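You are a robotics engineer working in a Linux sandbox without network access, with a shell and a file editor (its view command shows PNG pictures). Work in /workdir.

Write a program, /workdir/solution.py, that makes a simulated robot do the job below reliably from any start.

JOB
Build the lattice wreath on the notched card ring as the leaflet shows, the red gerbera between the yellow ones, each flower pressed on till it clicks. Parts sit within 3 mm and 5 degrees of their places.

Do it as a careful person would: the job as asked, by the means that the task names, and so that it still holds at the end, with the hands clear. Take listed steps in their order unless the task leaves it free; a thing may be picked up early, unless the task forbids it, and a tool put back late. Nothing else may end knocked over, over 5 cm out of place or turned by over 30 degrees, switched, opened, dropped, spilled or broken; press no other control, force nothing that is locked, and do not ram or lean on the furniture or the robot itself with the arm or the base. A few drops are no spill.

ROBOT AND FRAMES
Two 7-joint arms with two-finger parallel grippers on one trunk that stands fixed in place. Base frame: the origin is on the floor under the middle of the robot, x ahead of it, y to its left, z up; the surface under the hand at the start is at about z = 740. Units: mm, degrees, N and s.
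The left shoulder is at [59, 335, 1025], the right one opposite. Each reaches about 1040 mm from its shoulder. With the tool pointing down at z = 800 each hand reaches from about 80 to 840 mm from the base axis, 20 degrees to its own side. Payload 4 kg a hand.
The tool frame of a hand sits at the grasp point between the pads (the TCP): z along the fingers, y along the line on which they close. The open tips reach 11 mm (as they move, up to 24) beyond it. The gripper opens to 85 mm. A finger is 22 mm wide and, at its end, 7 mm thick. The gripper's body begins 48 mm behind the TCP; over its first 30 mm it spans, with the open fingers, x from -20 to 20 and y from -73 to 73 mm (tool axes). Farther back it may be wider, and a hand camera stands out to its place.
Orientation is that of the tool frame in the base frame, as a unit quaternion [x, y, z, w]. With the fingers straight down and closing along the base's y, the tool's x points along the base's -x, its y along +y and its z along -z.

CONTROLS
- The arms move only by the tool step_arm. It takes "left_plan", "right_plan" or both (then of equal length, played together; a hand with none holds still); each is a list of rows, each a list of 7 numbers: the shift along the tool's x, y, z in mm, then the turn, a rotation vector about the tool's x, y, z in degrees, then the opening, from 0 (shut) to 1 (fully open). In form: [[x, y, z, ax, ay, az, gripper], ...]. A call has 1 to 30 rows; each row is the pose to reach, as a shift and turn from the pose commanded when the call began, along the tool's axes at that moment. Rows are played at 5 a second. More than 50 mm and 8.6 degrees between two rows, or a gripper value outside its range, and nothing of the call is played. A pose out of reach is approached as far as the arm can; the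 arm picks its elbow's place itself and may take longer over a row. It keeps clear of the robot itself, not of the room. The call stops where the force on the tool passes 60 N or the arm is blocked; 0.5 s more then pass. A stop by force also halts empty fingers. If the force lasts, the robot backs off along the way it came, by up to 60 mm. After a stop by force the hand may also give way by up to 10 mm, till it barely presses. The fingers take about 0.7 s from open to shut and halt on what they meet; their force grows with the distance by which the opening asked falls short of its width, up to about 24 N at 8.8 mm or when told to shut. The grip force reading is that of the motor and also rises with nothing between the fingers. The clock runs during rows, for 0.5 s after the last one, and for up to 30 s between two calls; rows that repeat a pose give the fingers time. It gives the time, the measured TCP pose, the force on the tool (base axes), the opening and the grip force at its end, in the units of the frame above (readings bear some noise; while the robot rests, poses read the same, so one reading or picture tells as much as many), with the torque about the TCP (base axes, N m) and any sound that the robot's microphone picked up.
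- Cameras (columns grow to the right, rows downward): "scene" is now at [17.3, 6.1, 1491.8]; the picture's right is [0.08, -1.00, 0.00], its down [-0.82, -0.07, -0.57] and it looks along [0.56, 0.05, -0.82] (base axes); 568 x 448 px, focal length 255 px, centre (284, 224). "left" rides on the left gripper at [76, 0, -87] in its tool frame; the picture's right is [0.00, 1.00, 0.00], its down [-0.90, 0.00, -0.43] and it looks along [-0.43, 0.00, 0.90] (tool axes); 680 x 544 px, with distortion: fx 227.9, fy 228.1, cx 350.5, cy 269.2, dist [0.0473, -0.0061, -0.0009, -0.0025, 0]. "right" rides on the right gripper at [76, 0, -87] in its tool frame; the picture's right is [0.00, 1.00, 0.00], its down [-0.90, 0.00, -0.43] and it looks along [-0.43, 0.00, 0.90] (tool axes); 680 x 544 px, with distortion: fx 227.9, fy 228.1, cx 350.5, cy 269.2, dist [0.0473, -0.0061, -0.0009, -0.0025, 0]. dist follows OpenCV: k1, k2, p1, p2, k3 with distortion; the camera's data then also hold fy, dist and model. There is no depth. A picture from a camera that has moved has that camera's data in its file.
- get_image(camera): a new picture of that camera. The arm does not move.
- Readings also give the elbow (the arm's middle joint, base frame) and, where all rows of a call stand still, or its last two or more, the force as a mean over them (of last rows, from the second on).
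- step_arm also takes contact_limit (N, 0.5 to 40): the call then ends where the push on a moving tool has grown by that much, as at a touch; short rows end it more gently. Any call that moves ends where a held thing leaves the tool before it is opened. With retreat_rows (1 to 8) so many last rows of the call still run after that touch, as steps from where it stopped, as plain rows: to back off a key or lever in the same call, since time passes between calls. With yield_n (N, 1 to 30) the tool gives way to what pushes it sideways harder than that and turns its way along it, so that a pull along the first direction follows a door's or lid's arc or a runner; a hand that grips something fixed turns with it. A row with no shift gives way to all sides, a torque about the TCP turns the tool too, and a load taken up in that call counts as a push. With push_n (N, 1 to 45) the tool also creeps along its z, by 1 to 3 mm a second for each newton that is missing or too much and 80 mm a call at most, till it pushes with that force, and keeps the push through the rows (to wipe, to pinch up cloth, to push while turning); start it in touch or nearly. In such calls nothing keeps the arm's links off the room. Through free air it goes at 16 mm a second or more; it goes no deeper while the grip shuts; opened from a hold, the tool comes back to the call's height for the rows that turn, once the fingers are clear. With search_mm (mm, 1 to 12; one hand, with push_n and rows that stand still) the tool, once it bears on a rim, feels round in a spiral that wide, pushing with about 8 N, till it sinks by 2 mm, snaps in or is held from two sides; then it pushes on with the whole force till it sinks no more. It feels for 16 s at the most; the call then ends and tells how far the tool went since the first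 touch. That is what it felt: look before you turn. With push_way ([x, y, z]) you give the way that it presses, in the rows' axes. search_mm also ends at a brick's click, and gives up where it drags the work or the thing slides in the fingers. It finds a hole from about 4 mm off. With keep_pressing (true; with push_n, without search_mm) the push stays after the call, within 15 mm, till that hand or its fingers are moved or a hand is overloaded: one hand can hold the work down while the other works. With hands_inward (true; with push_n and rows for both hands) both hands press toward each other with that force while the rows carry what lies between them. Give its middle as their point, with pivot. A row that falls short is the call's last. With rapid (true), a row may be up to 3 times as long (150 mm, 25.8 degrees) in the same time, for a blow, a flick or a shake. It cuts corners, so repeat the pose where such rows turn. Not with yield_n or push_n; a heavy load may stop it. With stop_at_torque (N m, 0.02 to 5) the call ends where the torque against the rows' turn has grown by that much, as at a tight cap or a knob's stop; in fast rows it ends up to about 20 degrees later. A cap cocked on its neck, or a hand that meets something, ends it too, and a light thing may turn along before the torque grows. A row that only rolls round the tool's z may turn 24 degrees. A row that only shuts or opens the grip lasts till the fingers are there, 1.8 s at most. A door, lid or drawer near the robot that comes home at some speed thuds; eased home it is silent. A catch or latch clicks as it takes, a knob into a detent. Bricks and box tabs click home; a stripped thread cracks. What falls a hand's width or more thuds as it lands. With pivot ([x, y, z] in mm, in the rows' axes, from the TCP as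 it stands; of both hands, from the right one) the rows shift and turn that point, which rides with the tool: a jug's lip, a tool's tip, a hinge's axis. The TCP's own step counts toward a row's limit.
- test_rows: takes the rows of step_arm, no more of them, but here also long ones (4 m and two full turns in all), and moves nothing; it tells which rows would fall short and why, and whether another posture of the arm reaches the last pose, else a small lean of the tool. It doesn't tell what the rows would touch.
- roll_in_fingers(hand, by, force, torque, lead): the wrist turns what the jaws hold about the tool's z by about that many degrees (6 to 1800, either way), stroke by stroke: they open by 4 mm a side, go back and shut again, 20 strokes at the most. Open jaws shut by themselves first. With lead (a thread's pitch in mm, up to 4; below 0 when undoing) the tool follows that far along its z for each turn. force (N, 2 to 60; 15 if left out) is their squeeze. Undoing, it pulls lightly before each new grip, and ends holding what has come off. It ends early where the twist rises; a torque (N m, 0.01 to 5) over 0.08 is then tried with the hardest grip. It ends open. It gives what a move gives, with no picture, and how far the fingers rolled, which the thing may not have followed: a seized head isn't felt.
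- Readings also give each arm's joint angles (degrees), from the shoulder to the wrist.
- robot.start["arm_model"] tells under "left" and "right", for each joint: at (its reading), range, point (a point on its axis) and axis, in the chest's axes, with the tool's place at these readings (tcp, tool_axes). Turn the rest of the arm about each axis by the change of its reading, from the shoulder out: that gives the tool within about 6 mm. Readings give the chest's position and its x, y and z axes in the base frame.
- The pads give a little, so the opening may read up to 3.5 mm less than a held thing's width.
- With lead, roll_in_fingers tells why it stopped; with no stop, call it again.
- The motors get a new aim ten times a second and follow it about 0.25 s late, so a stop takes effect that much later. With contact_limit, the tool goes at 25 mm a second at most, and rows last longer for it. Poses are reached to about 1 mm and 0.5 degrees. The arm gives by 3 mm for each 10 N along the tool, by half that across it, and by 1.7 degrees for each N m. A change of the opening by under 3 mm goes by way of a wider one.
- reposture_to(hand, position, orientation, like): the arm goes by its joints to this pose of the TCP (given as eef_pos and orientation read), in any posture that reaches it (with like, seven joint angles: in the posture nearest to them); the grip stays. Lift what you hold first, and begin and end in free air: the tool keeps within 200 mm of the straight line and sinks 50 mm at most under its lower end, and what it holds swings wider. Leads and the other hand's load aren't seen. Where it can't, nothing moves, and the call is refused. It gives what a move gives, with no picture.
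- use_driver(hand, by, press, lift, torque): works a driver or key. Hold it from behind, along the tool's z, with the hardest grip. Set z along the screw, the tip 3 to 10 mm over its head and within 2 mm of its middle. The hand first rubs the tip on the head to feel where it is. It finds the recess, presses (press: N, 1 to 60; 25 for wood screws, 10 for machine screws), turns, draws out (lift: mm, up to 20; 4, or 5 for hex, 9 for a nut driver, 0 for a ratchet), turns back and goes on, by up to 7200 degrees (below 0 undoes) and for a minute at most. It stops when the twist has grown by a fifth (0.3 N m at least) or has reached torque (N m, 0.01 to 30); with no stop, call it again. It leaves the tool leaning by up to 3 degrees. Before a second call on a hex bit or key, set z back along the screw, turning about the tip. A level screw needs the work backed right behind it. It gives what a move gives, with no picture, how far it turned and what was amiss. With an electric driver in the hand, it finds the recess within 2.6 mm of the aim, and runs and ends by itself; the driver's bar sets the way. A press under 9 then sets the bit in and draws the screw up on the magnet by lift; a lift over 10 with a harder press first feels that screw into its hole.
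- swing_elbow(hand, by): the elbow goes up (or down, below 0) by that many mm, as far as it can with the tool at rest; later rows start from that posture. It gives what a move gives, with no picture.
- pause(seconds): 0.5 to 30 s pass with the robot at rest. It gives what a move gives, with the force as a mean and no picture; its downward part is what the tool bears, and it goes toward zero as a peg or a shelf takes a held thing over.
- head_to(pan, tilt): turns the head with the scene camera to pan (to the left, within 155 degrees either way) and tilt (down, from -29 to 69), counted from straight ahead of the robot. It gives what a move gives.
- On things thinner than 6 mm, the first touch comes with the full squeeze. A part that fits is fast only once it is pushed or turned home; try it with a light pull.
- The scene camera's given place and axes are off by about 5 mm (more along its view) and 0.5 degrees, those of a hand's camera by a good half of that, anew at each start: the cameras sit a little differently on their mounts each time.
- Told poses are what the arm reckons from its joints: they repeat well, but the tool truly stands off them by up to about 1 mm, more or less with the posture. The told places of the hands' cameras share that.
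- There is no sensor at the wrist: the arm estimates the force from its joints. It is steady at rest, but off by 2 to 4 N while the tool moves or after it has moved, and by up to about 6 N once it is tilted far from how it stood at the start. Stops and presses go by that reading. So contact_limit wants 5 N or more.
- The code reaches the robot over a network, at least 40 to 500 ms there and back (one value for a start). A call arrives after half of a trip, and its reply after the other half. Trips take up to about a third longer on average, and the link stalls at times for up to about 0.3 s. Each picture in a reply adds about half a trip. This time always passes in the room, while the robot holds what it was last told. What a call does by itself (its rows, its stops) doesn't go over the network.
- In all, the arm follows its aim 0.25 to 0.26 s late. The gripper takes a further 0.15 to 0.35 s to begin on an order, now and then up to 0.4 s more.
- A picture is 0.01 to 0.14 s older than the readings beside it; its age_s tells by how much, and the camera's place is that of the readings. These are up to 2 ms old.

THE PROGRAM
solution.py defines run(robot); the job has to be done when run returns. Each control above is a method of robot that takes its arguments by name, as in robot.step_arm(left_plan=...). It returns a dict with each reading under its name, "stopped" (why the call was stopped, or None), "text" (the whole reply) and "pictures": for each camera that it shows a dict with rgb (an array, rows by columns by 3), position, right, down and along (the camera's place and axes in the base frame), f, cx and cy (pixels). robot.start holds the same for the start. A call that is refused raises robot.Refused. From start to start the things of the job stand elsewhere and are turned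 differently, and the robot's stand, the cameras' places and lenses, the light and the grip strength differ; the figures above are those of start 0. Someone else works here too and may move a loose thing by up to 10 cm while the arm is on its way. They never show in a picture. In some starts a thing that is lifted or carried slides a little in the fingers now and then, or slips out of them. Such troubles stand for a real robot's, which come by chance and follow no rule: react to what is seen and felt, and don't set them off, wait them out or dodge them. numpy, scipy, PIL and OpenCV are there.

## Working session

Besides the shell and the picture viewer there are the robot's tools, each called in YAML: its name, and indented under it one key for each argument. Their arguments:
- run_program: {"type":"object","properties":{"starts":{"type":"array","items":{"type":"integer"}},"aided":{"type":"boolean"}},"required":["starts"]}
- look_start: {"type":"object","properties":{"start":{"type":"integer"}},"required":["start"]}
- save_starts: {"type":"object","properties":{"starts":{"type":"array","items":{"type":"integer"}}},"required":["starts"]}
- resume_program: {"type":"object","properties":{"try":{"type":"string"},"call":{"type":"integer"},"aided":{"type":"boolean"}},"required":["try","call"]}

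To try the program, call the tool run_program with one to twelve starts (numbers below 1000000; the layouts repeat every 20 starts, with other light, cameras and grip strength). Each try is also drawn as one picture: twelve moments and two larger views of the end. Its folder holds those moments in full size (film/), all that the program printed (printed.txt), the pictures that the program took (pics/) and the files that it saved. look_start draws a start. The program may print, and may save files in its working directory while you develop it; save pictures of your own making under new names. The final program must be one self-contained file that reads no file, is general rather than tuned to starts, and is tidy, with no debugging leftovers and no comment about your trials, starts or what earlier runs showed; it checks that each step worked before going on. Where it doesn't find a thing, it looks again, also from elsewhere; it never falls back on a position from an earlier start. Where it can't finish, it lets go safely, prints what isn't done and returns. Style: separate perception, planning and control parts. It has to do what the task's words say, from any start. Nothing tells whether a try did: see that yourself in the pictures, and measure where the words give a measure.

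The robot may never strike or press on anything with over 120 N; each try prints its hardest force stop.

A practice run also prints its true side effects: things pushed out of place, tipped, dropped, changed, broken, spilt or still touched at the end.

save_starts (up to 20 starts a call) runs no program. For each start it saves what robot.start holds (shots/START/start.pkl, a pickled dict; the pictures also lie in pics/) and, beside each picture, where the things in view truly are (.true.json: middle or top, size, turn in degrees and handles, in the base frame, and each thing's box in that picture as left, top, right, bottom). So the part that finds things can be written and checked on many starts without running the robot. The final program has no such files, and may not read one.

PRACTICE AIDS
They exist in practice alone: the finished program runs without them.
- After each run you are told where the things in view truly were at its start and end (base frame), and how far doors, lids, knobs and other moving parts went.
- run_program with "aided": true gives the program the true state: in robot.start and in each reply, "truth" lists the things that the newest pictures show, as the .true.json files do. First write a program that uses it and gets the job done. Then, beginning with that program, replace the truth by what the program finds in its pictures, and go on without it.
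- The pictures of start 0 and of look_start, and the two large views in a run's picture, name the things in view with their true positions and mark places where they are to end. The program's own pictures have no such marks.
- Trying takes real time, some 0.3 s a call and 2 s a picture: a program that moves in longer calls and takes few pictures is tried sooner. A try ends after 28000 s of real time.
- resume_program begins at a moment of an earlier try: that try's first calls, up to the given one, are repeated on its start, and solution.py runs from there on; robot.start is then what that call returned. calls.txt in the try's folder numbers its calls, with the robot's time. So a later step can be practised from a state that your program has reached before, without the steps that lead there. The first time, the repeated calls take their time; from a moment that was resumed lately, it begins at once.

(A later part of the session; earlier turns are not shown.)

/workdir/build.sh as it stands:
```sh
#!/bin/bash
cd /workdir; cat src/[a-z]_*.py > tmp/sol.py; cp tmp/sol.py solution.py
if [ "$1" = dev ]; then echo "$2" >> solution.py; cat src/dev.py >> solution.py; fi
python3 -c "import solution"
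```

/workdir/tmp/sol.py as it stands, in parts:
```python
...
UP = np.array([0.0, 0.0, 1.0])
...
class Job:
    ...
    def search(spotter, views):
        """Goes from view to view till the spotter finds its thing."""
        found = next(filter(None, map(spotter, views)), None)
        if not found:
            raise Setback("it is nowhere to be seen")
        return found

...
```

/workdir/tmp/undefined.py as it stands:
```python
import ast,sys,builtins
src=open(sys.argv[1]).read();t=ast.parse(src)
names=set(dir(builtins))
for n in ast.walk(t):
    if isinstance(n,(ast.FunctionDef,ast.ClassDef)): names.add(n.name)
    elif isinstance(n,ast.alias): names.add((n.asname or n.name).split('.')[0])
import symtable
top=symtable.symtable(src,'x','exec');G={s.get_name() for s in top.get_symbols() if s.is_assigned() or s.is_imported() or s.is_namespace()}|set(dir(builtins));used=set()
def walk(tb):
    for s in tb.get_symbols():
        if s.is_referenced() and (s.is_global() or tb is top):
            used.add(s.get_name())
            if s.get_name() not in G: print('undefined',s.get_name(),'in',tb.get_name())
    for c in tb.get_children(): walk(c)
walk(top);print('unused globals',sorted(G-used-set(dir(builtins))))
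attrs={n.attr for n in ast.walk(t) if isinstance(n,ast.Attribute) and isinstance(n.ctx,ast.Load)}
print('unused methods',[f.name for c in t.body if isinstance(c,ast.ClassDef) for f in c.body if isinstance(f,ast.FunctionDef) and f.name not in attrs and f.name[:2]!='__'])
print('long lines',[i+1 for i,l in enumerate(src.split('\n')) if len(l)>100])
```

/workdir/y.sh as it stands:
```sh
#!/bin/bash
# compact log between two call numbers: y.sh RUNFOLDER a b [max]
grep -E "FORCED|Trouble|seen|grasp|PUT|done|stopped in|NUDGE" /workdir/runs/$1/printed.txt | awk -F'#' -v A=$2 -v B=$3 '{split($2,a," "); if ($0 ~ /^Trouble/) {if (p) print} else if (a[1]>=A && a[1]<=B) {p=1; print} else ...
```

run_program:
  starts: [1000,1001,1002,1004,1005,1006,1007,1009,1010,1011,1019,1033]
  aided: true

```text
start 1000: the program ran to its end; ended at 1412 s after 698 calls; force stops 0; side effects: none; picture: runs/026_start1000/film.png
truly, at the start (base frame, mm): notched card ring middle [397.0, 50.0, 766.0], turned -90.0 degrees; long lattice stick middle [365.0, -127.0, 757.0], turned 1.0 degrees; long lattice stick middle [366.0, -154.0, 757.0], turned 1.0 degrees; long lattice stick middle [366.0, -181.0, 757.0], turned 1.0 degrees; short lattice stick middle [369.0, -289.0, 757.0], turned 1.0 degrees; short lattice stick middle [635.0, -183.0, 743.0], turned 111.0 degrees; long lattice stick middle [367.0, -208.0, 757.0], turned 1.0 degrees; long lattice stick middle [368.0, -235.0, 757.0], turned 1.0 degrees; long lattice stick middle [368.0, -262.0, 757.0], turned 1.0 degrees; short lattice stick middle [370.0, -343.0, 757.0], turned 1.0 degrees; short lattice stick middle [441.0, -473.0, 743.0], turned 166.0 degrees; bronze plait middle [405.0, 377.0, 747.0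], turned -89.0 degrees; fern sprig middle [601.0, 145.0, 744.0], turned 90.0 degrees; fern sprig middle [669.0, -1.0, 744.0], turned -87.0 degrees; fern sprig middle [597.0, -142.0, 749.0], turned -169.0 degrees; fern sprig middle [637.0, -280.0, 744.0], turned 153.0 degrees
truly, at the end (base frame, mm): notched card ring middle [396.0, 47.0, 766.0], turned -89.0 degrees; long lattice stick middle [396.0, 46.0, 748.0], turned 91.0 degrees; long lattice stick middle [435.0, 46.0, 748.0], turned 91.0 degrees; long lattice stick middle [358.0, 45.0, 748.0], turned 91.0 degrees; short lattice stick middle [321.0, 45.0, 748.0], turned 91.0 degrees; short lattice stick middle [472.0, 48.0, 748.0], turned 91.0 degrees; long lattice stick middle [396.0, 46.0, 755.0], turned -179.0 degrees; long lattice stick middle [397.0, 8.0, 755.0], turned -179.0 degrees; long lattice stick middle [395.0, 85.0, 755.0], turned -179.0 degrees; short lattice stick middle [395.0, 122.0, 755.0], turned 1.0 degrees; short lattice stick middle [397.0, -29.0, 755.0], turned -179.0 degrees; bronze plait middle [396.0, 46.0, 767.0], turned -89.0 degrees; fern sprig middle [381.0, 175.0, 778.0], turned 17.0 degrees; fern sprig middle [370.0, -81.0, 778.0], turned 179.0 degrees; fern sprig middle [522.0, 76.0, 778.0], turned 94.0 degrees; fern sprig middle [266.0, 58.0, 778.0], turned -106.0 degrees

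start 1001: the program ran to its end; ended at 1460 s after 861 calls; force stops 0; side effects: none; picture: runs/026_start1001/film.png
truly, at the start (base frame, mm): notched card ring middle [447.0, -18.0, 766.0], turned -90.0 degrees; long lattice stick middle [429.0, -227.0, 757.0], turned -5.0 degrees; long lattice stick middle [426.0, -254.0, 757.0], turned -5.0 degrees; long lattice stick middle [424.0, -281.0, 757.0], turned -5.0 degrees; short lattice stick middle [414.0, -388.0, 757.0], turned -5.0 degrees; short lattice stick middle [411.0, -415.0, 757.0], turned -5.0 degrees; long lattice stick middle [421.0, -308.0, 757.0], turned -5.0 degrees; long lattice stick middle [419.0, -335.0, 757.0], turned -5.0 degrees; long lattice stick middle [416.0, -362.0, 757.0], turned -5.0 degrees; short lattice stick middle [702.0, -292.0, 743.0], turned -155.0 degrees; short lattice stick middle [624.0, -502.0, 743.0], turned 178.0 degrees; bronze plait middle [428.0, 344.0, 747.0], turned -88.0 degrees; fern sprig middle [651.0, 113.0, 744.0], turned -106.0 degrees; fern sprig middle [651.0, -38.0, 744.0], turned -71.0 degrees; fern sprig middle [720.0, -314.0, 744.0], turned 26.0 degrees; fern sprig middle [630.0, -435.0, 744.0], turned -14.0 degrees
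truly, at the end (base frame, mm): notched card ring middle [448.0, -16.0, 766.0], turned -88.0 degrees; long lattice stick middle [448.0, -16.0, 748.0], turned 92.0 degrees; long lattice stick middle [486.0, -15.0, 748.0], turned 92.0 degrees; long lattice stick middle [410.0, -17.0, 748.0], turned 92.0 degrees; short lattice stick middle [372.0, -18.0, 748.0], turned 92.0 degrees; short lattice stick middle [451.0, -92.0, 755.0], turned 2.0 degrees; long lattice stick middle [448.0, -15.0, 755.0], turned 2.0 degrees; long lattice stick middle [448.0, -54.0, 755.0], turned 2.0 degrees; long lattice stick middle [447.0, 22.0, 755.0], turned 2.0 degrees; short lattice stick middle [524.0, -13.0, 748.0], turned -88.0 degrees; short lattice stick middle [446.0, 60.0, 755.0], turned -178.0 degrees; bronze plait middle [450.0, -16.0, 767.0], turned -88.0 degrees; fern sprig middle [573.0, 15.0, 778.0], turned 94.0 degrees; fern sprig middle [431.0, 112.0, 778.0], turned 18.0 degrees; fern sprig middle [446.0, 117.0, 777.0], turned 92.0 degrees; fern sprig middle [425.0, -144.0, 778.0], turned -180.0 degrees

start 1002: the program ran to its end; ended at 1361 s after 777 calls; force stops 0; side effects: none; picture: runs/026_start1002/film.png
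truly, at the start (base frame, mm): notched card ring middle [497.0, 100.0, 766.0], turned -90.0 degrees; long lattice stick middle [479.0, -86.0, 757.0], turned 0.0 degrees; long lattice stick middle [479.0, -113.0, 757.0], turned 0.0 degrees; long lattice stick middle [478.0, -140.0, 757.0], turned 0.0 degrees; short lattice stick middle [478.0, -248.0, 757.0], turned 0.0 degrees; short lattice stick middle [478.0, -275.0, 757.0], turned 0.0 degrees; long lattice stick middle [478.0, -167.0, 757.0], turned 0.0 degrees; long lattice stick middle [478.0, -194.0, 757.0], turned 0.0 degrees; long lattice stick middle [478.0, -221.0, 757.0], turned 0.0 degrees; short lattice stick middle [442.0, -412.0, 743.0], turned -7.0 degrees; short lattice stick middle [815.0, -236.0, 747.0], turned -163.0 degrees; bronze plait middle [484.0, 438.0, 747.0], turned -89.0 degrees; fern sprig middle [689.0, 219.0, 744.0], turned 100.0 degrees; fern sprig middle [718.0, 26.0, 744.0], turned 110.0 degrees; fern sprig middle [701.0, -113.0, 744.0], turned -160.0 degrees; fern sprig middle [753.0, -256.0, 744.0], turned 175.0 degrees
truly, at the end (base frame, mm): notched card ring middle [514.0, -2.0, 766.0], turned -107.0 degrees; long lattice stick middle [525.0, 34.0, 755.0], turned -17.0 degrees; long lattice stick middle [515.0, -1.0, 748.0], turned 73.0 degrees; long lattice stick middle [551.0, -12.0, 748.0], turned 73.0 degrees; short lattice stick middle [587.0, -23.0, 748.0], turned 73.0 degrees; short lattice stick middle [442.0, 21.0, 748.0], turned 73.0 degrees; long lattice stick middle [478.0, 10.0, 748.0], turned 73.0 degrees; long lattice stick middle [514.0, -2.0, 755.0], turned -17.0 degrees; long lattice stick middle [521.0, -19.0, 763.0], turned -23.0 degrees; short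 lattice stick middle [491.0, -75.0, 755.0], turned -17.0 degrees; short lattice stick middle [536.0, 71.0, 755.0], turned 163.0 degrees; bronze plait middle [514.0, -2.0, 773.0], turned -107.0 degrees; fern sprig middle [452.0, -115.0, 789.0], turned 161.0 degrees; fern sprig middle [539.0, 132.0, 778.0], turned 8.0 degrees; fern sprig middle [486.0, -187.0, 742.0], turned -24.0 degrees; fern sprig middle [394.0, 48.0, 784.0], turned -123.0 degrees

start 1004: the program ran to its end; ended at 1397 s after 800 calls; force stops 0; side effects: none; picture: runs/026_start1004/film.png
truly, at the start (base frame, mm): notched card ring middle [379.0, -58.0, 766.0], turned -88.0 degrees; long lattice stick middle [379.0, -241.0, 757.0], turned 0.0 degrees; long lattice stick middle [379.0, -268.0, 757.0], turned 0.0 degrees; long lattice stick middle [380.0, -295.0, 757.0], turned 0.0 degrees; short lattice stick middle [381.0, -403.0, 757.0], turned 0.0 degrees; short lattice stick middle [385.0, -580.0, 743.0], turned -19.0 degrees; long lattice stick middle [380.0, -322.0, 757.0], turned 0.0 degrees; long lattice stick middle [380.0, -349.0, 757.0], turned 0.0 degrees; long lattice stick middle [380.0, -376.0, 757.0], turned 0.0 degrees; short lattice stick middle [381.0, -457.0, 757.0], turned 0.0 degrees; short lattice stick middle [602.0, -401.0, 746.0], turned 82.0 degrees; bronze plait middle [395.0, 298.0, 747.0], turned -89.0 degrees; fern sprig middle [579.0, -11.0, 744.0], turned -99.0 degrees; fern sprig middle [649.0, -22.0, 744.0], turned 85.0 degrees; fern sprig middle [601.0, -174.0, 744.0], turned 40.0 degrees; fern sprig middle [577.0, -495.0, 744.0], turned 102.0 degrees
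truly, at the end (base frame, mm): notched card ring middle [371.0, -60.0, 766.0], turned -88.0 degrees; long lattice stick middle [370.0, -59.0, 748.0], turned 92.0 degrees; long lattice stick middle [409.0, -59.0, 748.0], turned 92.0 degrees; long lattice stick middle [332.0, -63.0, 748.0], turned 92.0 degrees; short lattice stick middle [295.0, -64.0, 748.0], turned 92.0 degrees; short lattice stick middle [367.0, 15.0, 755.0], turned 2.0 degrees; long lattice stick middle [370.0, -60.0, 755.0], turned 2.0 degrees; long lattice stick middle [372.0, -98.0, 755.0], turned 2.0 degrees; long lattice stick middle [368.0, -22.0, 755.0], turned 2.0 degrees; short lattice stick middle [374.0, -136.0, 755.0], turned 2.0 degrees; short lattice stick middle [446.0, -57.0, 748.0], turned 92.0 degrees; bronze plait middle [371.0, -59.0, 767.0], turned -88.0 degrees; fern sprig middle [496.0, -28.0, 778.0], turned 96.0 degrees; fern sprig middle [395.0, 31.0, 755.0], turned -10.0 degrees; fern sprig middle [350.0, 76.0, 778.0], turned 28.0 degrees; fern sprig middle [349.0, -190.0, 778.0], turned -176.0 degrees

start 1005: the program ran to its end; ended at 1784 s after 945 calls; force stops 0; side effects: none; picture: runs/026_start1005/film.png
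truly, at the start (base frame, mm): notched card ring middle [434.0, 18.0, 766.0], turned -92.0 degrees; long lattice stick middle [441.0, -176.0, 757.0], turned -8.0 degrees; long lattice stick middle [437.0, -203.0, 757.0], turned -8.0 degrees; long lattice stick middle [433.0, -229.0, 757.0], turned -8.0 degrees; short lattice stick middle [419.0, -336.0, 757.0], turned -8.0 degrees; short lattice stick middle [415.0, -363.0, 757.0], turned -8.0 degrees; long lattice stick middle [430.0, -256.0, 757.0], turned -8.0 degrees; long lattice stick middle [426.0, -283.0, 757.0], turned -8.0 degrees; long lattice stick middle [423.0, -310.0, 757.0], turned -8.0 degrees; short lattice stick middle [649.0, -356.0, 747.0], turned 99.0 degrees; short lattice stick middle [383.0, -486.0, 746.0], turned 38.0 degrees; bronze plait middle [460.0, 378.0, 747.0], turned -91.0 degrees; fern sprig middle [653.0, 189.0, 744.0], turned -95.0 degrees; fern sprig middle [630.0, 8.0, 744.0], turned -84.0 degrees; fern sprig middle [735.0, -264.0, 744.0], turned -77.0 degrees; fern sprig middle [636.0, -343.0, 744.0], turned 177.0 degrees
truly, at the end (base frame, mm): notched card ring middle [444.0, 8.0, 766.0], turned -92.0 degrees; long lattice stick middle [444.0, 8.0, 748.0], turned 88.0 degrees; long lattice stick middle [482.0, 7.0, 748.0], turned 88.0 degrees; long lattice stick middle [406.0, 10.0, 748.0], turned 88.0 degrees; short lattice stick middle [520.0, 6.0, 748.0], turned 88.0 degrees; short lattice stick middle [368.0, 11.0, 748.0], turned 88.0 degrees; long lattice stick middle [444.0, 8.0, 755.0], turned -2.0 degrees; long lattice stick middle [443.0, -30.0, 755.0], turned -2.0 degrees; long lattice stick middle [444.0, 46.0, 755.0], turned -2.0 degrees; short lattice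 stick middle [440.0, -69.0, 755.0], turned 178.0 degrees; short lattice stick middle [446.0, 83.0, 755.0], turned 178.0 degrees; bronze plait middle [445.0, 9.0, 767.0], turned -92.0 degrees; fern sprig middle [471.0, 100.0, 759.0], turned -11.0 degrees; fern sprig middle [571.0, 31.0, 778.0], turned 90.0 degrees; fern sprig middle [436.0, 138.0, 778.0], turned 14.0 degrees; fern sprig middle [412.0, -117.0, 778.0], turned 176.0 degrees

start 1006: the program ran to its end; ended at 1494 s after 795 calls; force stops 0; side effects: none; picture: runs/026_start1006/film.png
truly, at the start (base frame, mm): notched card ring middle [397.0, 0.0, 766.0], turned -90.0 degrees; long lattice stick middle [388.0, -193.0, 757.0], turned 0.0 degrees; long lattice stick middle [388.0, -220.0, 757.0], turned 0.0 degrees; long lattice stick middle [388.0, -247.0, 757.0], turned 0.0 degrees; short lattice stick middle [405.0, -538.0, 743.0], turned 11.0 degrees; short lattice stick middle [388.0, -382.0, 757.0], turned 0.0 degrees; long lattice stick middle [388.0, -274.0, 757.0], turned 0.0 degrees; long lattice stick middle [388.0, -301.0, 757.0], turned 0.0 degrees; long lattice stick middle [388.0, -328.0, 757.0], turned 0.0 degrees; short lattice stick middle [388.0, -409.0, 757.0], turned 0.0 degrees; short lattice stick middle [619.0, -387.0, 743.0], turned 83.0 degrees; bronze plait middle [401.0, 337.0, 747.0], turned -90.0 degrees; fern sprig middle [611.0, 197.0, 744.0], turned 98.0 degrees; fern sprig middle [697.0, -319.0, 744.0], turned 45.0 degrees; fern sprig middle [572.0, -209.0, 744.0], turned -40.0 degrees; fern sprig middle [599.0, -338.0, 744.0], turned -101.0 degrees
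truly, at the end (base frame, mm): notched card ring middle [390.0, -4.0, 766.0], turned -90.0 degrees; long lattice stick middle [389.0, -4.0, 748.0], turned 90.0 degrees; long lattice stick middle [428.0, -5.0, 748.0], turned 90.0 degrees; long lattice stick middle [352.0, -4.0, 748.0], turned 90.0 degrees; short lattice stick middle [388.0, 71.0, 755.0], turned -180.0 degrees; short lattice stick middle [466.0, -4.0, 748.0], turned 90.0 degrees; long lattice stick middle [389.0, -4.0, 755.0], turned -179.0 degrees; long lattice stick middle [390.0, -43.0, 755.0], turned 0.0 degrees; long lattice stick middle [388.0, 34.0, 755.0], turned 0.0 degrees; short lattice stick middle [313.0, -4.0, 748.0], turned 90.0 degrees; short lattice stick middle [389.0, -80.0, 755.0], turned -180.0 degrees; bronze plait middle [390.0, -5.0, 767.0], turned -90.0 degrees; fern sprig middle [515.0, 24.0, 778.0], turned 93.0 degrees; fern sprig middle [364.0, -133.0, 778.0], turned -180.0 degrees; fern sprig middle [386.0, 91.0, 758.0], turned 3.0 degrees; fern sprig middle [368.0, -12.0, 762.0], turned 21.0 degrees

start 1007: the program ran to its end; ended at 1806 s after 911 calls; force stops 0; side effects: none; picture: runs/026_start1007/film.png
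truly, at the start (base frame, mm): notched card ring middle [397.0, -50.0, 766.0], turned -90.0 degrees; long lattice stick middle [370.0, -226.0, 757.0], turned 2.0 degrees; long lattice stick middle [371.0, -253.0, 757.0], turned 2.0 degrees; long lattice stick middle [371.0, -280.0, 757.0], turned 2.0 degrees; short lattice stick middle [375.0, -388.0, 757.0], turned 2.0 degrees; short lattice stick middle [376.0, -415.0, 757.0], turned 2.0 degrees; long lattice stick middle [372.0, -307.0, 757.0], turned 2.0 degrees; long lattice stick middle [373.0, -334.0, 757.0], turned 2.0 degrees; long lattice stick middle [374.0, -361.0, 757.0], turned 2.0 degrees; short lattice stick middle [687.0, -452.0, 743.0], turned -101.0 degrees; short lattice stick middle [462.0, -603.0, 743.0], turned 176.0 degrees; bronze plait middle [389.0, 308.0, 747.0], turned -90.0 degrees; fern sprig middle [622.0, 18.0, 744.0], turned 13.0 degrees; fern sprig middle [561.0, -345.0, 744.0], turned -87.0 degrees; fern sprig middle [652.0, -312.0, 744.0], turned -103.0 degrees; fern sprig middle [614.0, -487.0, 744.0], turned -16.0 degrees
truly, at the end (base frame, mm): notched card ring middle [405.0, -51.0, 766.0], turned -90.0 degrees; long lattice stick middle [405.0, -51.0, 748.0], turned 90.0 degrees; long lattice stick middle [443.0, -50.0, 748.0], turned 90.0 degrees; long lattice stick middle [367.0, -51.0, 748.0], turned 90.0 degrees; short lattice stick middle [481.0, -51.0, 748.0], turned 90.0 degrees; short lattice stick middle [329.0, -51.0, 748.0], turned 90.0 degrees; long lattice stick middle [405.0, -51.0, 755.0], turned 0.0 degrees; long lattice stick middle [405.0, -88.0, 755.0], turned 0.0 degrees; long lattice stick middle [405.0, -13.0, 755.0], turned 0.0 degrees; short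 lattice stick middle [405.0, -127.0, 755.0], turned -180.0 degrees; short lattice stick middle [405.0, 25.0, 755.0], turned -180.0 degrees; bronze plait middle [404.0, -51.0, 767.0], turned -90.0 degrees; fern sprig middle [390.0, 78.0, 778.0], turned 16.0 degrees; fern sprig middle [275.0, -38.0, 778.0], turned -107.0 degrees; fern sprig middle [532.0, -24.0, 778.0], turned 93.0 degrees; fern sprig middle [379.0, -180.0, 778.0], turned 180.0 degrees

start 1009: the program ran to its end; ended at 1097 s after 681 calls; force stops 0; side effects: none; picture: runs/026_start1009/film.png
truly, at the start (base frame, mm): notched card ring middle [383.0, 35.0, 766.0], turned -86.0 degrees; long lattice stick middle [370.0, -174.0, 757.0], turned -1.0 degrees; long lattice stick middle [369.0, -201.0, 757.0], turned -1.0 degrees; long lattice stick middle [369.0, -228.0, 757.0], turned -1.0 degrees; short lattice stick middle [629.0, -238.0, 743.0], turned 167.0 degrees; short lattice stick middle [506.0, -521.0, 743.0], turned 19.0 degrees; long lattice stick middle [368.0, -255.0, 757.0], turned -1.0 degrees; long lattice stick middle [367.0, -282.0, 757.0], turned -1.0 degrees; long lattice stick middle [367.0, -309.0, 757.0], turned -1.0 degrees; short lattice stick middle [365.0, -390.0, 757.0], turned -1.0 degrees; short lattice stick middle [364.0, -417.0, 757.0], turned -1.0 degrees; bronze plait middle [400.0, 381.0, 747.0], turned -89.0 degrees; fern sprig middle [654.0, 89.0, 744.0], turned -107.0 degrees; fern sprig middle [640.0, -40.0, 744.0], turned 46.0 degrees; fern sprig middle [626.0, -155.0, 744.0], turned -3.0 degrees; fern sprig middle [609.0, -385.0, 744.0], turned 98.0 degrees
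truly, at the end (base frame, mm): notched card ring middle [409.0, 32.0, 766.0], turned -86.0 degrees; long lattice stick middle [408.0, 33.0, 748.0], turned 94.0 degrees; long lattice stick middle [446.0, 35.0, 748.0], turned 94.0 degrees; long lattice stick middle [370.0, 29.0, 748.0], turned 94.0 degrees; short lattice stick middle [484.0, 36.0, 748.0], turned -86.0 degrees; short lattice stick middle [332.0, 27.0, 748.0], turned 94.0 degrees; long lattice stick middle [408.0, 32.0, 755.0], turned -176.0 degrees; long lattice stick middle [410.0, -6.0, 755.0], turned -176.0 degrees; long lattice stick middle [405.0, 69.0, 755.0], turned -176.0 degrees; short lattice stick middle [412.0, -44.0, 755.0], turned 4.0 degrees; short lattice stick middle [403.0, 108.0, 755.0], turned 4.0 degrees; bronze plait middle [410.0, 32.0, 767.0], turned -86.0 degrees; fern sprig middle [390.0, -96.0, 778.0], turned 180.0 degrees; fern sprig middle [494.0, 12.0, 771.0], turned -169.0 degrees; fern sprig middle [279.0, 36.0, 778.0], turned -103.0 degrees; fern sprig middle [388.0, 159.0, 778.0], turned 20.0 degrees

start 1010: the program ran to its end; ended at 932 s after 573 calls; force stops 0; side effects: none; picture: runs/026_start1010/film.png
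truly, at the start (base frame, mm): notched card ring middle [442.0, 8.0, 766.0], turned -90.0 degrees; long lattice stick middle [420.0, -176.0, 757.0], turned 2.0 degrees; long lattice stick middle [421.0, -203.0, 757.0], turned 2.0 degrees; long lattice stick middle [422.0, -230.0, 757.0], turned 2.0 degrees; short lattice stick middle [426.0, -338.0, 757.0], turned 2.0 degrees; short lattice stick middle [426.0, -365.0, 757.0], turned 2.0 degrees; long lattice stick middle [423.0, -257.0, 757.0], turned 2.0 degrees; long lattice stick middle [424.0, -284.0, 757.0], turned 2.0 degrees; long lattice stick middle [425.0, -311.0, 757.0], turned 2.0 degrees; short lattice stick middle [427.0, -392.0, 757.0], turned 2.0 degrees; short lattice stick middle [695.0, -334.0, 746.0], turned -109.0 degrees; bronze plait middle [443.0, 389.0, 747.0], turned -86.0 degrees; fern sprig middle [678.0, 151.0, 744.0], turned -112.0 degrees; fern sprig middle [642.0, 16.0, 744.0], turned -104.0 degrees; fern sprig middle [697.0, -193.0, 744.0], turned 170.0 degrees; fern sprig middle [659.0, -419.0, 744.0], turned -173.0 degrees
truly, at the end (base frame, mm): notched card ring middle [454.0, 57.0, 766.0], turned -93.0 degrees; long lattice stick middle [455.0, 57.0, 748.0], turned 87.0 degrees; long lattice stick middle [493.0, 56.0, 748.0], turned 87.0 degrees; long lattice stick middle [417.0, 59.0, 748.0], turned 87.0 degrees; short lattice stick middle [530.0, 53.0, 748.0], turned 87.0 degrees; short lattice stick middle [378.0, 60.0, 748.0], turned 87.0 degrees; long lattice stick middle [455.0, 57.0, 755.0], turned -3.0 degrees; long lattice stick middle [452.0, 19.0, 756.0], turned -3.0 degrees; long lattice stick middle [457.0, 95.0, 755.0], turned -3.0 degrees; short lattice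 stick middle [451.0, -19.0, 755.0], turned -3.0 degrees; short lattice stick middle [458.0, 133.0, 755.0], turned -3.0 degrees; bronze plait middle [454.0, 57.0, 767.0], turned -93.0 degrees; fern sprig middle [428.0, -3.0, 763.0], turned 154.0 degrees; fern sprig middle [475.0, -33.0, 758.0], turned -167.0 degrees; fern sprig middle [585.0, 77.0, 778.0], turned 85.0 degrees; fern sprig middle [415.0, -18.0, 766.0], turned -126.0 degrees

start 1011: the program ran to its end; ended at 1360 s after 784 calls; force stops 0; side effects: none; picture: runs/026_start1011/film.png
truly, at the start (base frame, mm): notched card ring middle [397.0, 0.0, 766.0], turned -90.0 degrees; long lattice stick middle [394.0, -185.0, 757.0], turned 6.0 degrees; long lattice stick middle [397.0, -212.0, 757.0], turned 6.0 degrees; long lattice stick middle [400.0, -239.0, 757.0], turned 6.0 degrees; short lattice stick middle [411.0, -346.0, 757.0], turned 6.0 degrees; short lattice stick middle [608.0, -167.0, 748.0], turned -102.0 degrees; long lattice stick middle [402.0, -266.0, 757.0], turned 6.0 degrees; long lattice stick middle [405.0, -292.0, 757.0], turned 6.0 degrees; long lattice stick middle [408.0, -319.0, 757.0], turned 6.0 degrees; short lattice stick middle [382.0, -531.0, 743.0], turned 7.0 degrees; short lattice stick middle [419.0, -427.0, 757.0], turned 6.0 degrees; bronze plait middle [393.0, 334.0, 747.0], turned -91.0 degrees; fern sprig middle [609.0, 107.0, 744.0], turned -91.0 degrees; fern sprig middle [629.0, -101.0, 744.0], turned -85.0 degrees; fern sprig middle [677.0, -322.0, 744.0], turned 24.0 degrees; fern sprig middle [645.0, -415.0, 744.0], turned -14.0 degrees
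truly, at the end (base frame, mm): notched card ring middle [403.0, -14.0, 766.0], turned -87.0 degrees; long lattice stick middle [403.0, -15.0, 748.0], turned 93.0 degrees; long lattice stick middle [440.0, -11.0, 748.0], turned 93.0 degrees; long lattice stick middle [364.0, -16.0, 748.0], turned 93.0 degrees; short lattice stick middle [479.0, -11.0, 748.0], turned 93.0 degrees; short lattice stick middle [327.0, -17.0, 748.0], turned -87.0 degrees; long lattice stick middle [402.0, -15.0, 755.0], turned 3.0 degrees; long lattice stick middle [405.0, -52.0, 755.0], turned 3.0 degrees; long lattice stick middle [401.0, 24.0, 757.0], turned 3.0 degrees; short lattice stick middle [399.0, 61.0, 755.0], turned 3.0 degrees; short lattice stick middle [407.0, -91.0, 755.0], turned 3.0 degrees; bronze plait middle [404.0, -14.0, 767.0], turned -87.0 degrees; fern sprig middle [382.0, -140.0, 778.0], turned 178.0 degrees; fern sprig middle [487.0, 1.0, 766.0], turned -32.0 degrees; fern sprig middle [402.0, 82.0, 758.0], turned 2.0 degrees; fern sprig middle [382.0, 114.0, 779.0], turned 19.0 degrees

start 1019: the program ran to its end; ended at 1862 s after 924 calls; force stops 0; side effects: none; picture: runs/026_start1019/film.png
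truly, at the start (base frame, mm): notched card ring middle [447.0, -50.0, 766.0], turned -90.0 degrees; long lattice stick middle [424.0, -234.0, 757.0], turned -4.0 degrees; long lattice stick middle [422.0, -260.0, 757.0], turned -4.0 degrees; long lattice stick middle [420.0, -287.0, 757.0], turned -4.0 degrees; short lattice stick middle [393.0, -598.0, 743.0], turned 11.0 degrees; short lattice stick middle [708.0, -404.0, 747.0], turned -49.0 degrees; long lattice stick middle [418.0, -314.0, 757.0], turned -4.0 degrees; long lattice stick middle [416.0, -341.0, 757.0], turned -4.0 degrees; long lattice stick middle [415.0, -368.0, 757.0], turned -4.0 degrees; short lattice stick middle [409.0, -449.0, 757.0], turned -4.0 degrees; short lattice stick middle [407.0, -476.0, 757.0], turned -4.0 degrees; bronze plait middle [434.0, 281.0, 747.0], turned -88.0 degrees; fern sprig middle [650.0, 283.0, 744.0], turned 57.0 degrees; fern sprig middle [674.0, -127.0, 744.0], turned -128.0 degrees; fern sprig middle [589.0, -268.0, 744.0], turned -69.0 degrees; fern sprig middle [727.0, -373.0, 744.0], turned 33.0 degrees
truly, at the end (base frame, mm): notched card ring middle [470.0, -73.0, 766.0], turned -88.0 degrees; long lattice stick middle [470.0, -73.0, 748.0], turned 92.0 degrees; long lattice stick middle [509.0, -72.0, 748.0], turned 92.0 degrees; long lattice stick middle [432.0, -75.0, 748.0], turned 92.0 degrees; short lattice stick middle [467.0, 3.0, 755.0], turned 2.0 degrees; short lattice stick middle [546.0, -70.0, 748.0], turned -88.0 degrees; long lattice stick middle [471.0, -73.0, 756.0], turned 2.0 degrees; long lattice stick middle [473.0, -111.0, 756.0], turned 2.0 degrees; long lattice stick middle [468.0, -35.0, 755.0], turned 2.0 degrees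; short lattice stick middle [394.0, -77.0, 748.0], turned 92.0 degrees; short lattice stick middle [474.0, -149.0, 755.0], turned 3.0 degrees; bronze plait middle [469.0, -73.0, 767.0], turned -88.0 degrees; fern sprig middle [451.0, 55.0, 778.0], turned 18.0 degrees; fern sprig middle [341.0, -65.0, 778.0], turned -103.0 degrees; fern sprig middle [448.0, -201.0, 778.0], turned -180.0 degrees; fern sprig middle [595.0, -41.0, 778.0], turned 94.0 degrees

start 1033: the program ran to its end; ended at 1334 s after 724 calls; force stops 0; side effects: none; picture: runs/026_start1033/film.png
truly, at the start (base frame, mm): notched card ring middle [485.0, 142.0, 766.0], turned -90.0 degrees; long lattice stick middle [487.0, -50.0, 757.0], turned -1.0 degrees; long lattice stick middle [486.0, -77.0, 757.0], turned -1.0 degrees; long lattice stick middle [486.0, -104.0, 757.0], turned -1.0 degrees; short lattice stick middle [678.0, -378.0, 743.0], turned 112.0 degrees; short lattice stick middle [752.0, -274.0, 743.0], turned 74.0 degrees; long lattice stick middle [485.0, -131.0, 757.0], turned -1.0 degrees; long lattice stick middle [485.0, -158.0, 757.0], turned -1.0 degrees; long lattice stick middle [484.0, -185.0, 757.0], turned -1.0 degrees; short lattice stick middle [473.0, -404.0, 743.0], turned 161.0 degrees; short lattice stick middle [482.0, -292.0, 757.0], turned -1.0 degrees; bronze plait middle [486.0, 487.0, 747.0], turned -90.0 degrees; fern sprig middle [721.0, 413.0, 744.0], turned 44.0 degrees; fern sprig middle [700.0, 81.0, 744.0], turned 93.0 degrees; fern sprig middle [702.0, -59.0, 744.0], turned 118.0 degrees; fern sprig middle [666.0, -274.0, 744.0], turned 108.0 degrees
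truly, at the end (base frame, mm): notched card ring middle [531.0, 102.0, 766.0], turned -5.0 degrees; long lattice stick middle [569.0, 98.0, 755.0], turned 85.0 degrees; long lattice stick middle [492.0, 105.0, 755.0], turned -95.0 degrees; long lattice stick middle [531.0, 102.0, 748.0], turned -6.0 degrees; short lattice stick middle [606.0, 94.0, 755.0], turned -95.0 degrees; short lattice stick middle [455.0, 109.0, 755.0], turned -95.0 degrees; long lattice stick middle [533.0, 139.0, 748.0], turned -5.0 degrees; long lattice stick middle [527.0, 64.0, 748.0], turned 175.0 degrees; long lattice stick middle [530.0, 101.0, 757.0], turned -96.0 degrees; short lattice stick middle [523.0, 26.0, 748.0], turned -6.0 degrees; short lattice stick middle [539.0, 177.0, 748.0], turned -6.0 degrees; bronze plait middle [530.0, 102.0, 767.0], turned -5.0 degrees; fern sprig middle [515.0, 226.0, 779.0], turned -177.0 degrees; fern sprig middle [502.0, 172.0, 763.0], turned 150.0 degrees; fern sprig middle [391.0, 98.0, 778.0], turned 112.0 degrees; fern sprig middle [598.0, -193.0, 744.0], turned 80.0 degrees
```

```bash
cd /workdir; cat > tmp/dr.py <<'EOF'
import glob,re,sys
M=[('FORCED DROP','|D'),('slipped out',''),('in the way','w'),('closed to 0','0'),('closed to','c'),("isn't where it was seen",'?'),('none is to be','N'),("ring isn't",'R'),('ring is nowhere','RR'),('out of reach','O'),("doesn't lie",'L'),("doesn't go",'G'),("doesn't show",'S'),('none lies','T'),('no room','M'),('done a fern',' OK '),('GAVE UP',' FAIL'),('Stopped',' FAIL'),('PUT DOWN','p'),('DRAG','d'),('done a .* flower',' ok '),('Trouble','!')]
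for f in sorted(glob.glob(f'/workdir/runs/{sys.argv[1]}*/printed.txt')):
    s='';on=False;prev=''
    for l in open(f):
        on|='done the plait' in l or 'RESUMED' in l
        for k,v in M:
            if on and re.search(k,l):
                if k=='slipped out' and 'FORCED' not in prev: v='s'
                s+=v+(re.search(r'#(\d+)',l)[1]+':' if v=='|D' else '');break
        prev=l
    print(f.split('/')[3][9:],s)
EOF
python3 tmp/dr.py 026
```

```text
1000 |D279:p|D315:00p OK |D408:p|D441:cp OK |D513:p|D548:p OK |D600:p|D638:p OK 
1001 |D255:|D269:p OK |D319:0p|D373:ppsp OK  OK NNNNNNNNNNNNNNNN FAIL
1002 |D254:cp|D302:ppp OK |D405:p|D443:p OK |D499:p|D538:p?pRp OK |D635:p|D677:pp OK LLLLLLLLLLLLLLLL FAIL
1004 |D248:|D261:p OK |D311:w0ww|D400:0wp OK  OK 00w0Nc0w0N0wwNww FAIL
1005 |D277:cc00p|D387:p OK |D440:|D456:p OK |D506:ps0p|D576:p OK wwwNwwwNwwwNwwwN FAIL
1006 |D250:www|D320: OK |D354:w00|D419:p OK c0cwww?wN0wp|D699:000w FAIL
1007 |D264:p|D304:sp OK |D374:ccc|D444:cp OK ccc|D571:p|D607:w0p OK ccc?Ncp|D823:p|D860:p OK 
1009 |D249:p OK |D307:p|D340:p OK |D393:wp|D454:p OK |D509:|D524:ppppT OK LLLLLLLLLLLLLLLL FAIL
1010  OK |D269:w0w|D335:wwwL000pL000 FAIL
1011 |D248:0ww|D312:p OK ccc|D427:p|D460: OK cccwwwNcccwwwN0w FAIL
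1019 |D254:wps|D305:pp OK s|D410:000ps0|D511:pp OK ww0|D629:0pp!ps OK wp|D774:p|D805:0wNp OK 
1033 |D252:p0|D300:p OK |D352:wwc0|D440:p OK |D495:wwwwcccccww?w?? FAIL
```

```bash
cd /workdir; ./y.sh 026_start1002 538 625 24; echo; ./y.sh 026_start1009 520 650 24
```

```text
 #538 FORCED DROP of at [466 -57 848]
!: it slipped out of the fingers
 #545 seen right [475 -14 774] yaw 100 tilt 22 T yaw 101 tilt 21
 #551 grasp cost 201 hold 0 tips [476 -12 777]  yaw 282 
 #555 PUT DOWN at [479 -109 767] lean [-22 -0 0]
 #558 touch [478, -109, 801], 15)]
!: it isn't where it was seen
 #571 seen right [632 -58 781] yaw 82 tilt 3 T yaw 83 tilt 2
 #577 grasp cost 129 hold 0 tips [632 -57 782]  yaw 263 
 #581 PUT DOWN at [660 -239 766] lean [3 0 -0]
 #589 seen right [661 -237 740] yaw 90 tilt 0 T yaw 90 tilt 0
 #589 grasp cost 17 hold 0 tips [661 -237 741]  yaw 270 
!: the ring isn't where it was
 #596 PUT DOWN at [661 -237 765] 
 #610 seen right [661 -237 740] yaw 90 tilt 0 T yaw 91 tilt 0
 #610 grasp cost 14 hold 0 tips [661 -237 741]  yaw 270 
#624 t=1106 done a; ring [514 -1] -16 T yaw -107 tilt 0

 #524 FORCED DROP of at [288 81 848]
!: it slipped out of the fingers
 #532 seen right [289 71 776] yaw -112 tilt 3 T yaw -113 tilt 168
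 #539 grasp cost 167 hold 0 tips [289 72 778]  yaw 68 
 #543 PUT DOWN at [375 217 766] lean [4 0 -0]
 #546 touch [376, 217, 768], 16)]
 #554 seen right [375 219 749] yaw 103 tilt 180 T yaw 103 tilt 177
 #566 grasp cost 76 hold 0 tips [377 211 743] lean [-17 -4 0] yaw 283 M
 #570 PUT DOWN at [385 -206 768] 
 #583 seen left [385 -210 749] yaw -104 tilt 180 T yaw -105 tilt 177
 #595 grasp cost 93 hold 0 tips [387 -203 743] lean [19 -5 0] yaw 75 M
 #599 PUT DOWN at [642 158 769] 
 #609 seen left [643 152 749] yaw -91 tilt 180 T yaw -91 tilt 177
 #619 grasp cost 119 hold 0 tips [643 158 745] lean [34 -0 0] yaw 89 M
 #623 PUT DOWN at [629 -22 770] lean [72 -0 0]
!: none lies so that it can be taken
 #635 seen left [642 8 740] yaw -102 tilt 0 T yaw -102 tilt 0
 #635 grasp cost 33 hold 0 tips [642 8 741]  yaw 78 
#648 t=1074 done a; ring [408 32] 3 T yaw -86 tilt 0
Trouble with the last look at a: it doesn't lie as it should
Trouble with the last look at a: it doesn't lie as it should
Trouble with the last look at a: it doesn't lie as it should
Trouble with the last look at a: it doesn't lie as it should
Trouble with the last look at a: it doesn't lie as it should
```

```bash
cd /workdir && ./build.sh && python3 tmp/undefined.py tmp/sol.py; wc -l src/*.py solution.py; cp -r src src_026
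```

```text
unused globals ['Slot', 'run']
unused methods []
long lines []
   250 src/a_model.py
   219 src/b_view.py
   320 src/c_ring.py
   575 src/d_parts.py
   107 src/dev.py
   453 src/e_plan.py
    34 src/explib.py
   253 src/f_control.py
   534 src/g_job.py
  2604 solution.py
  5349 total
```

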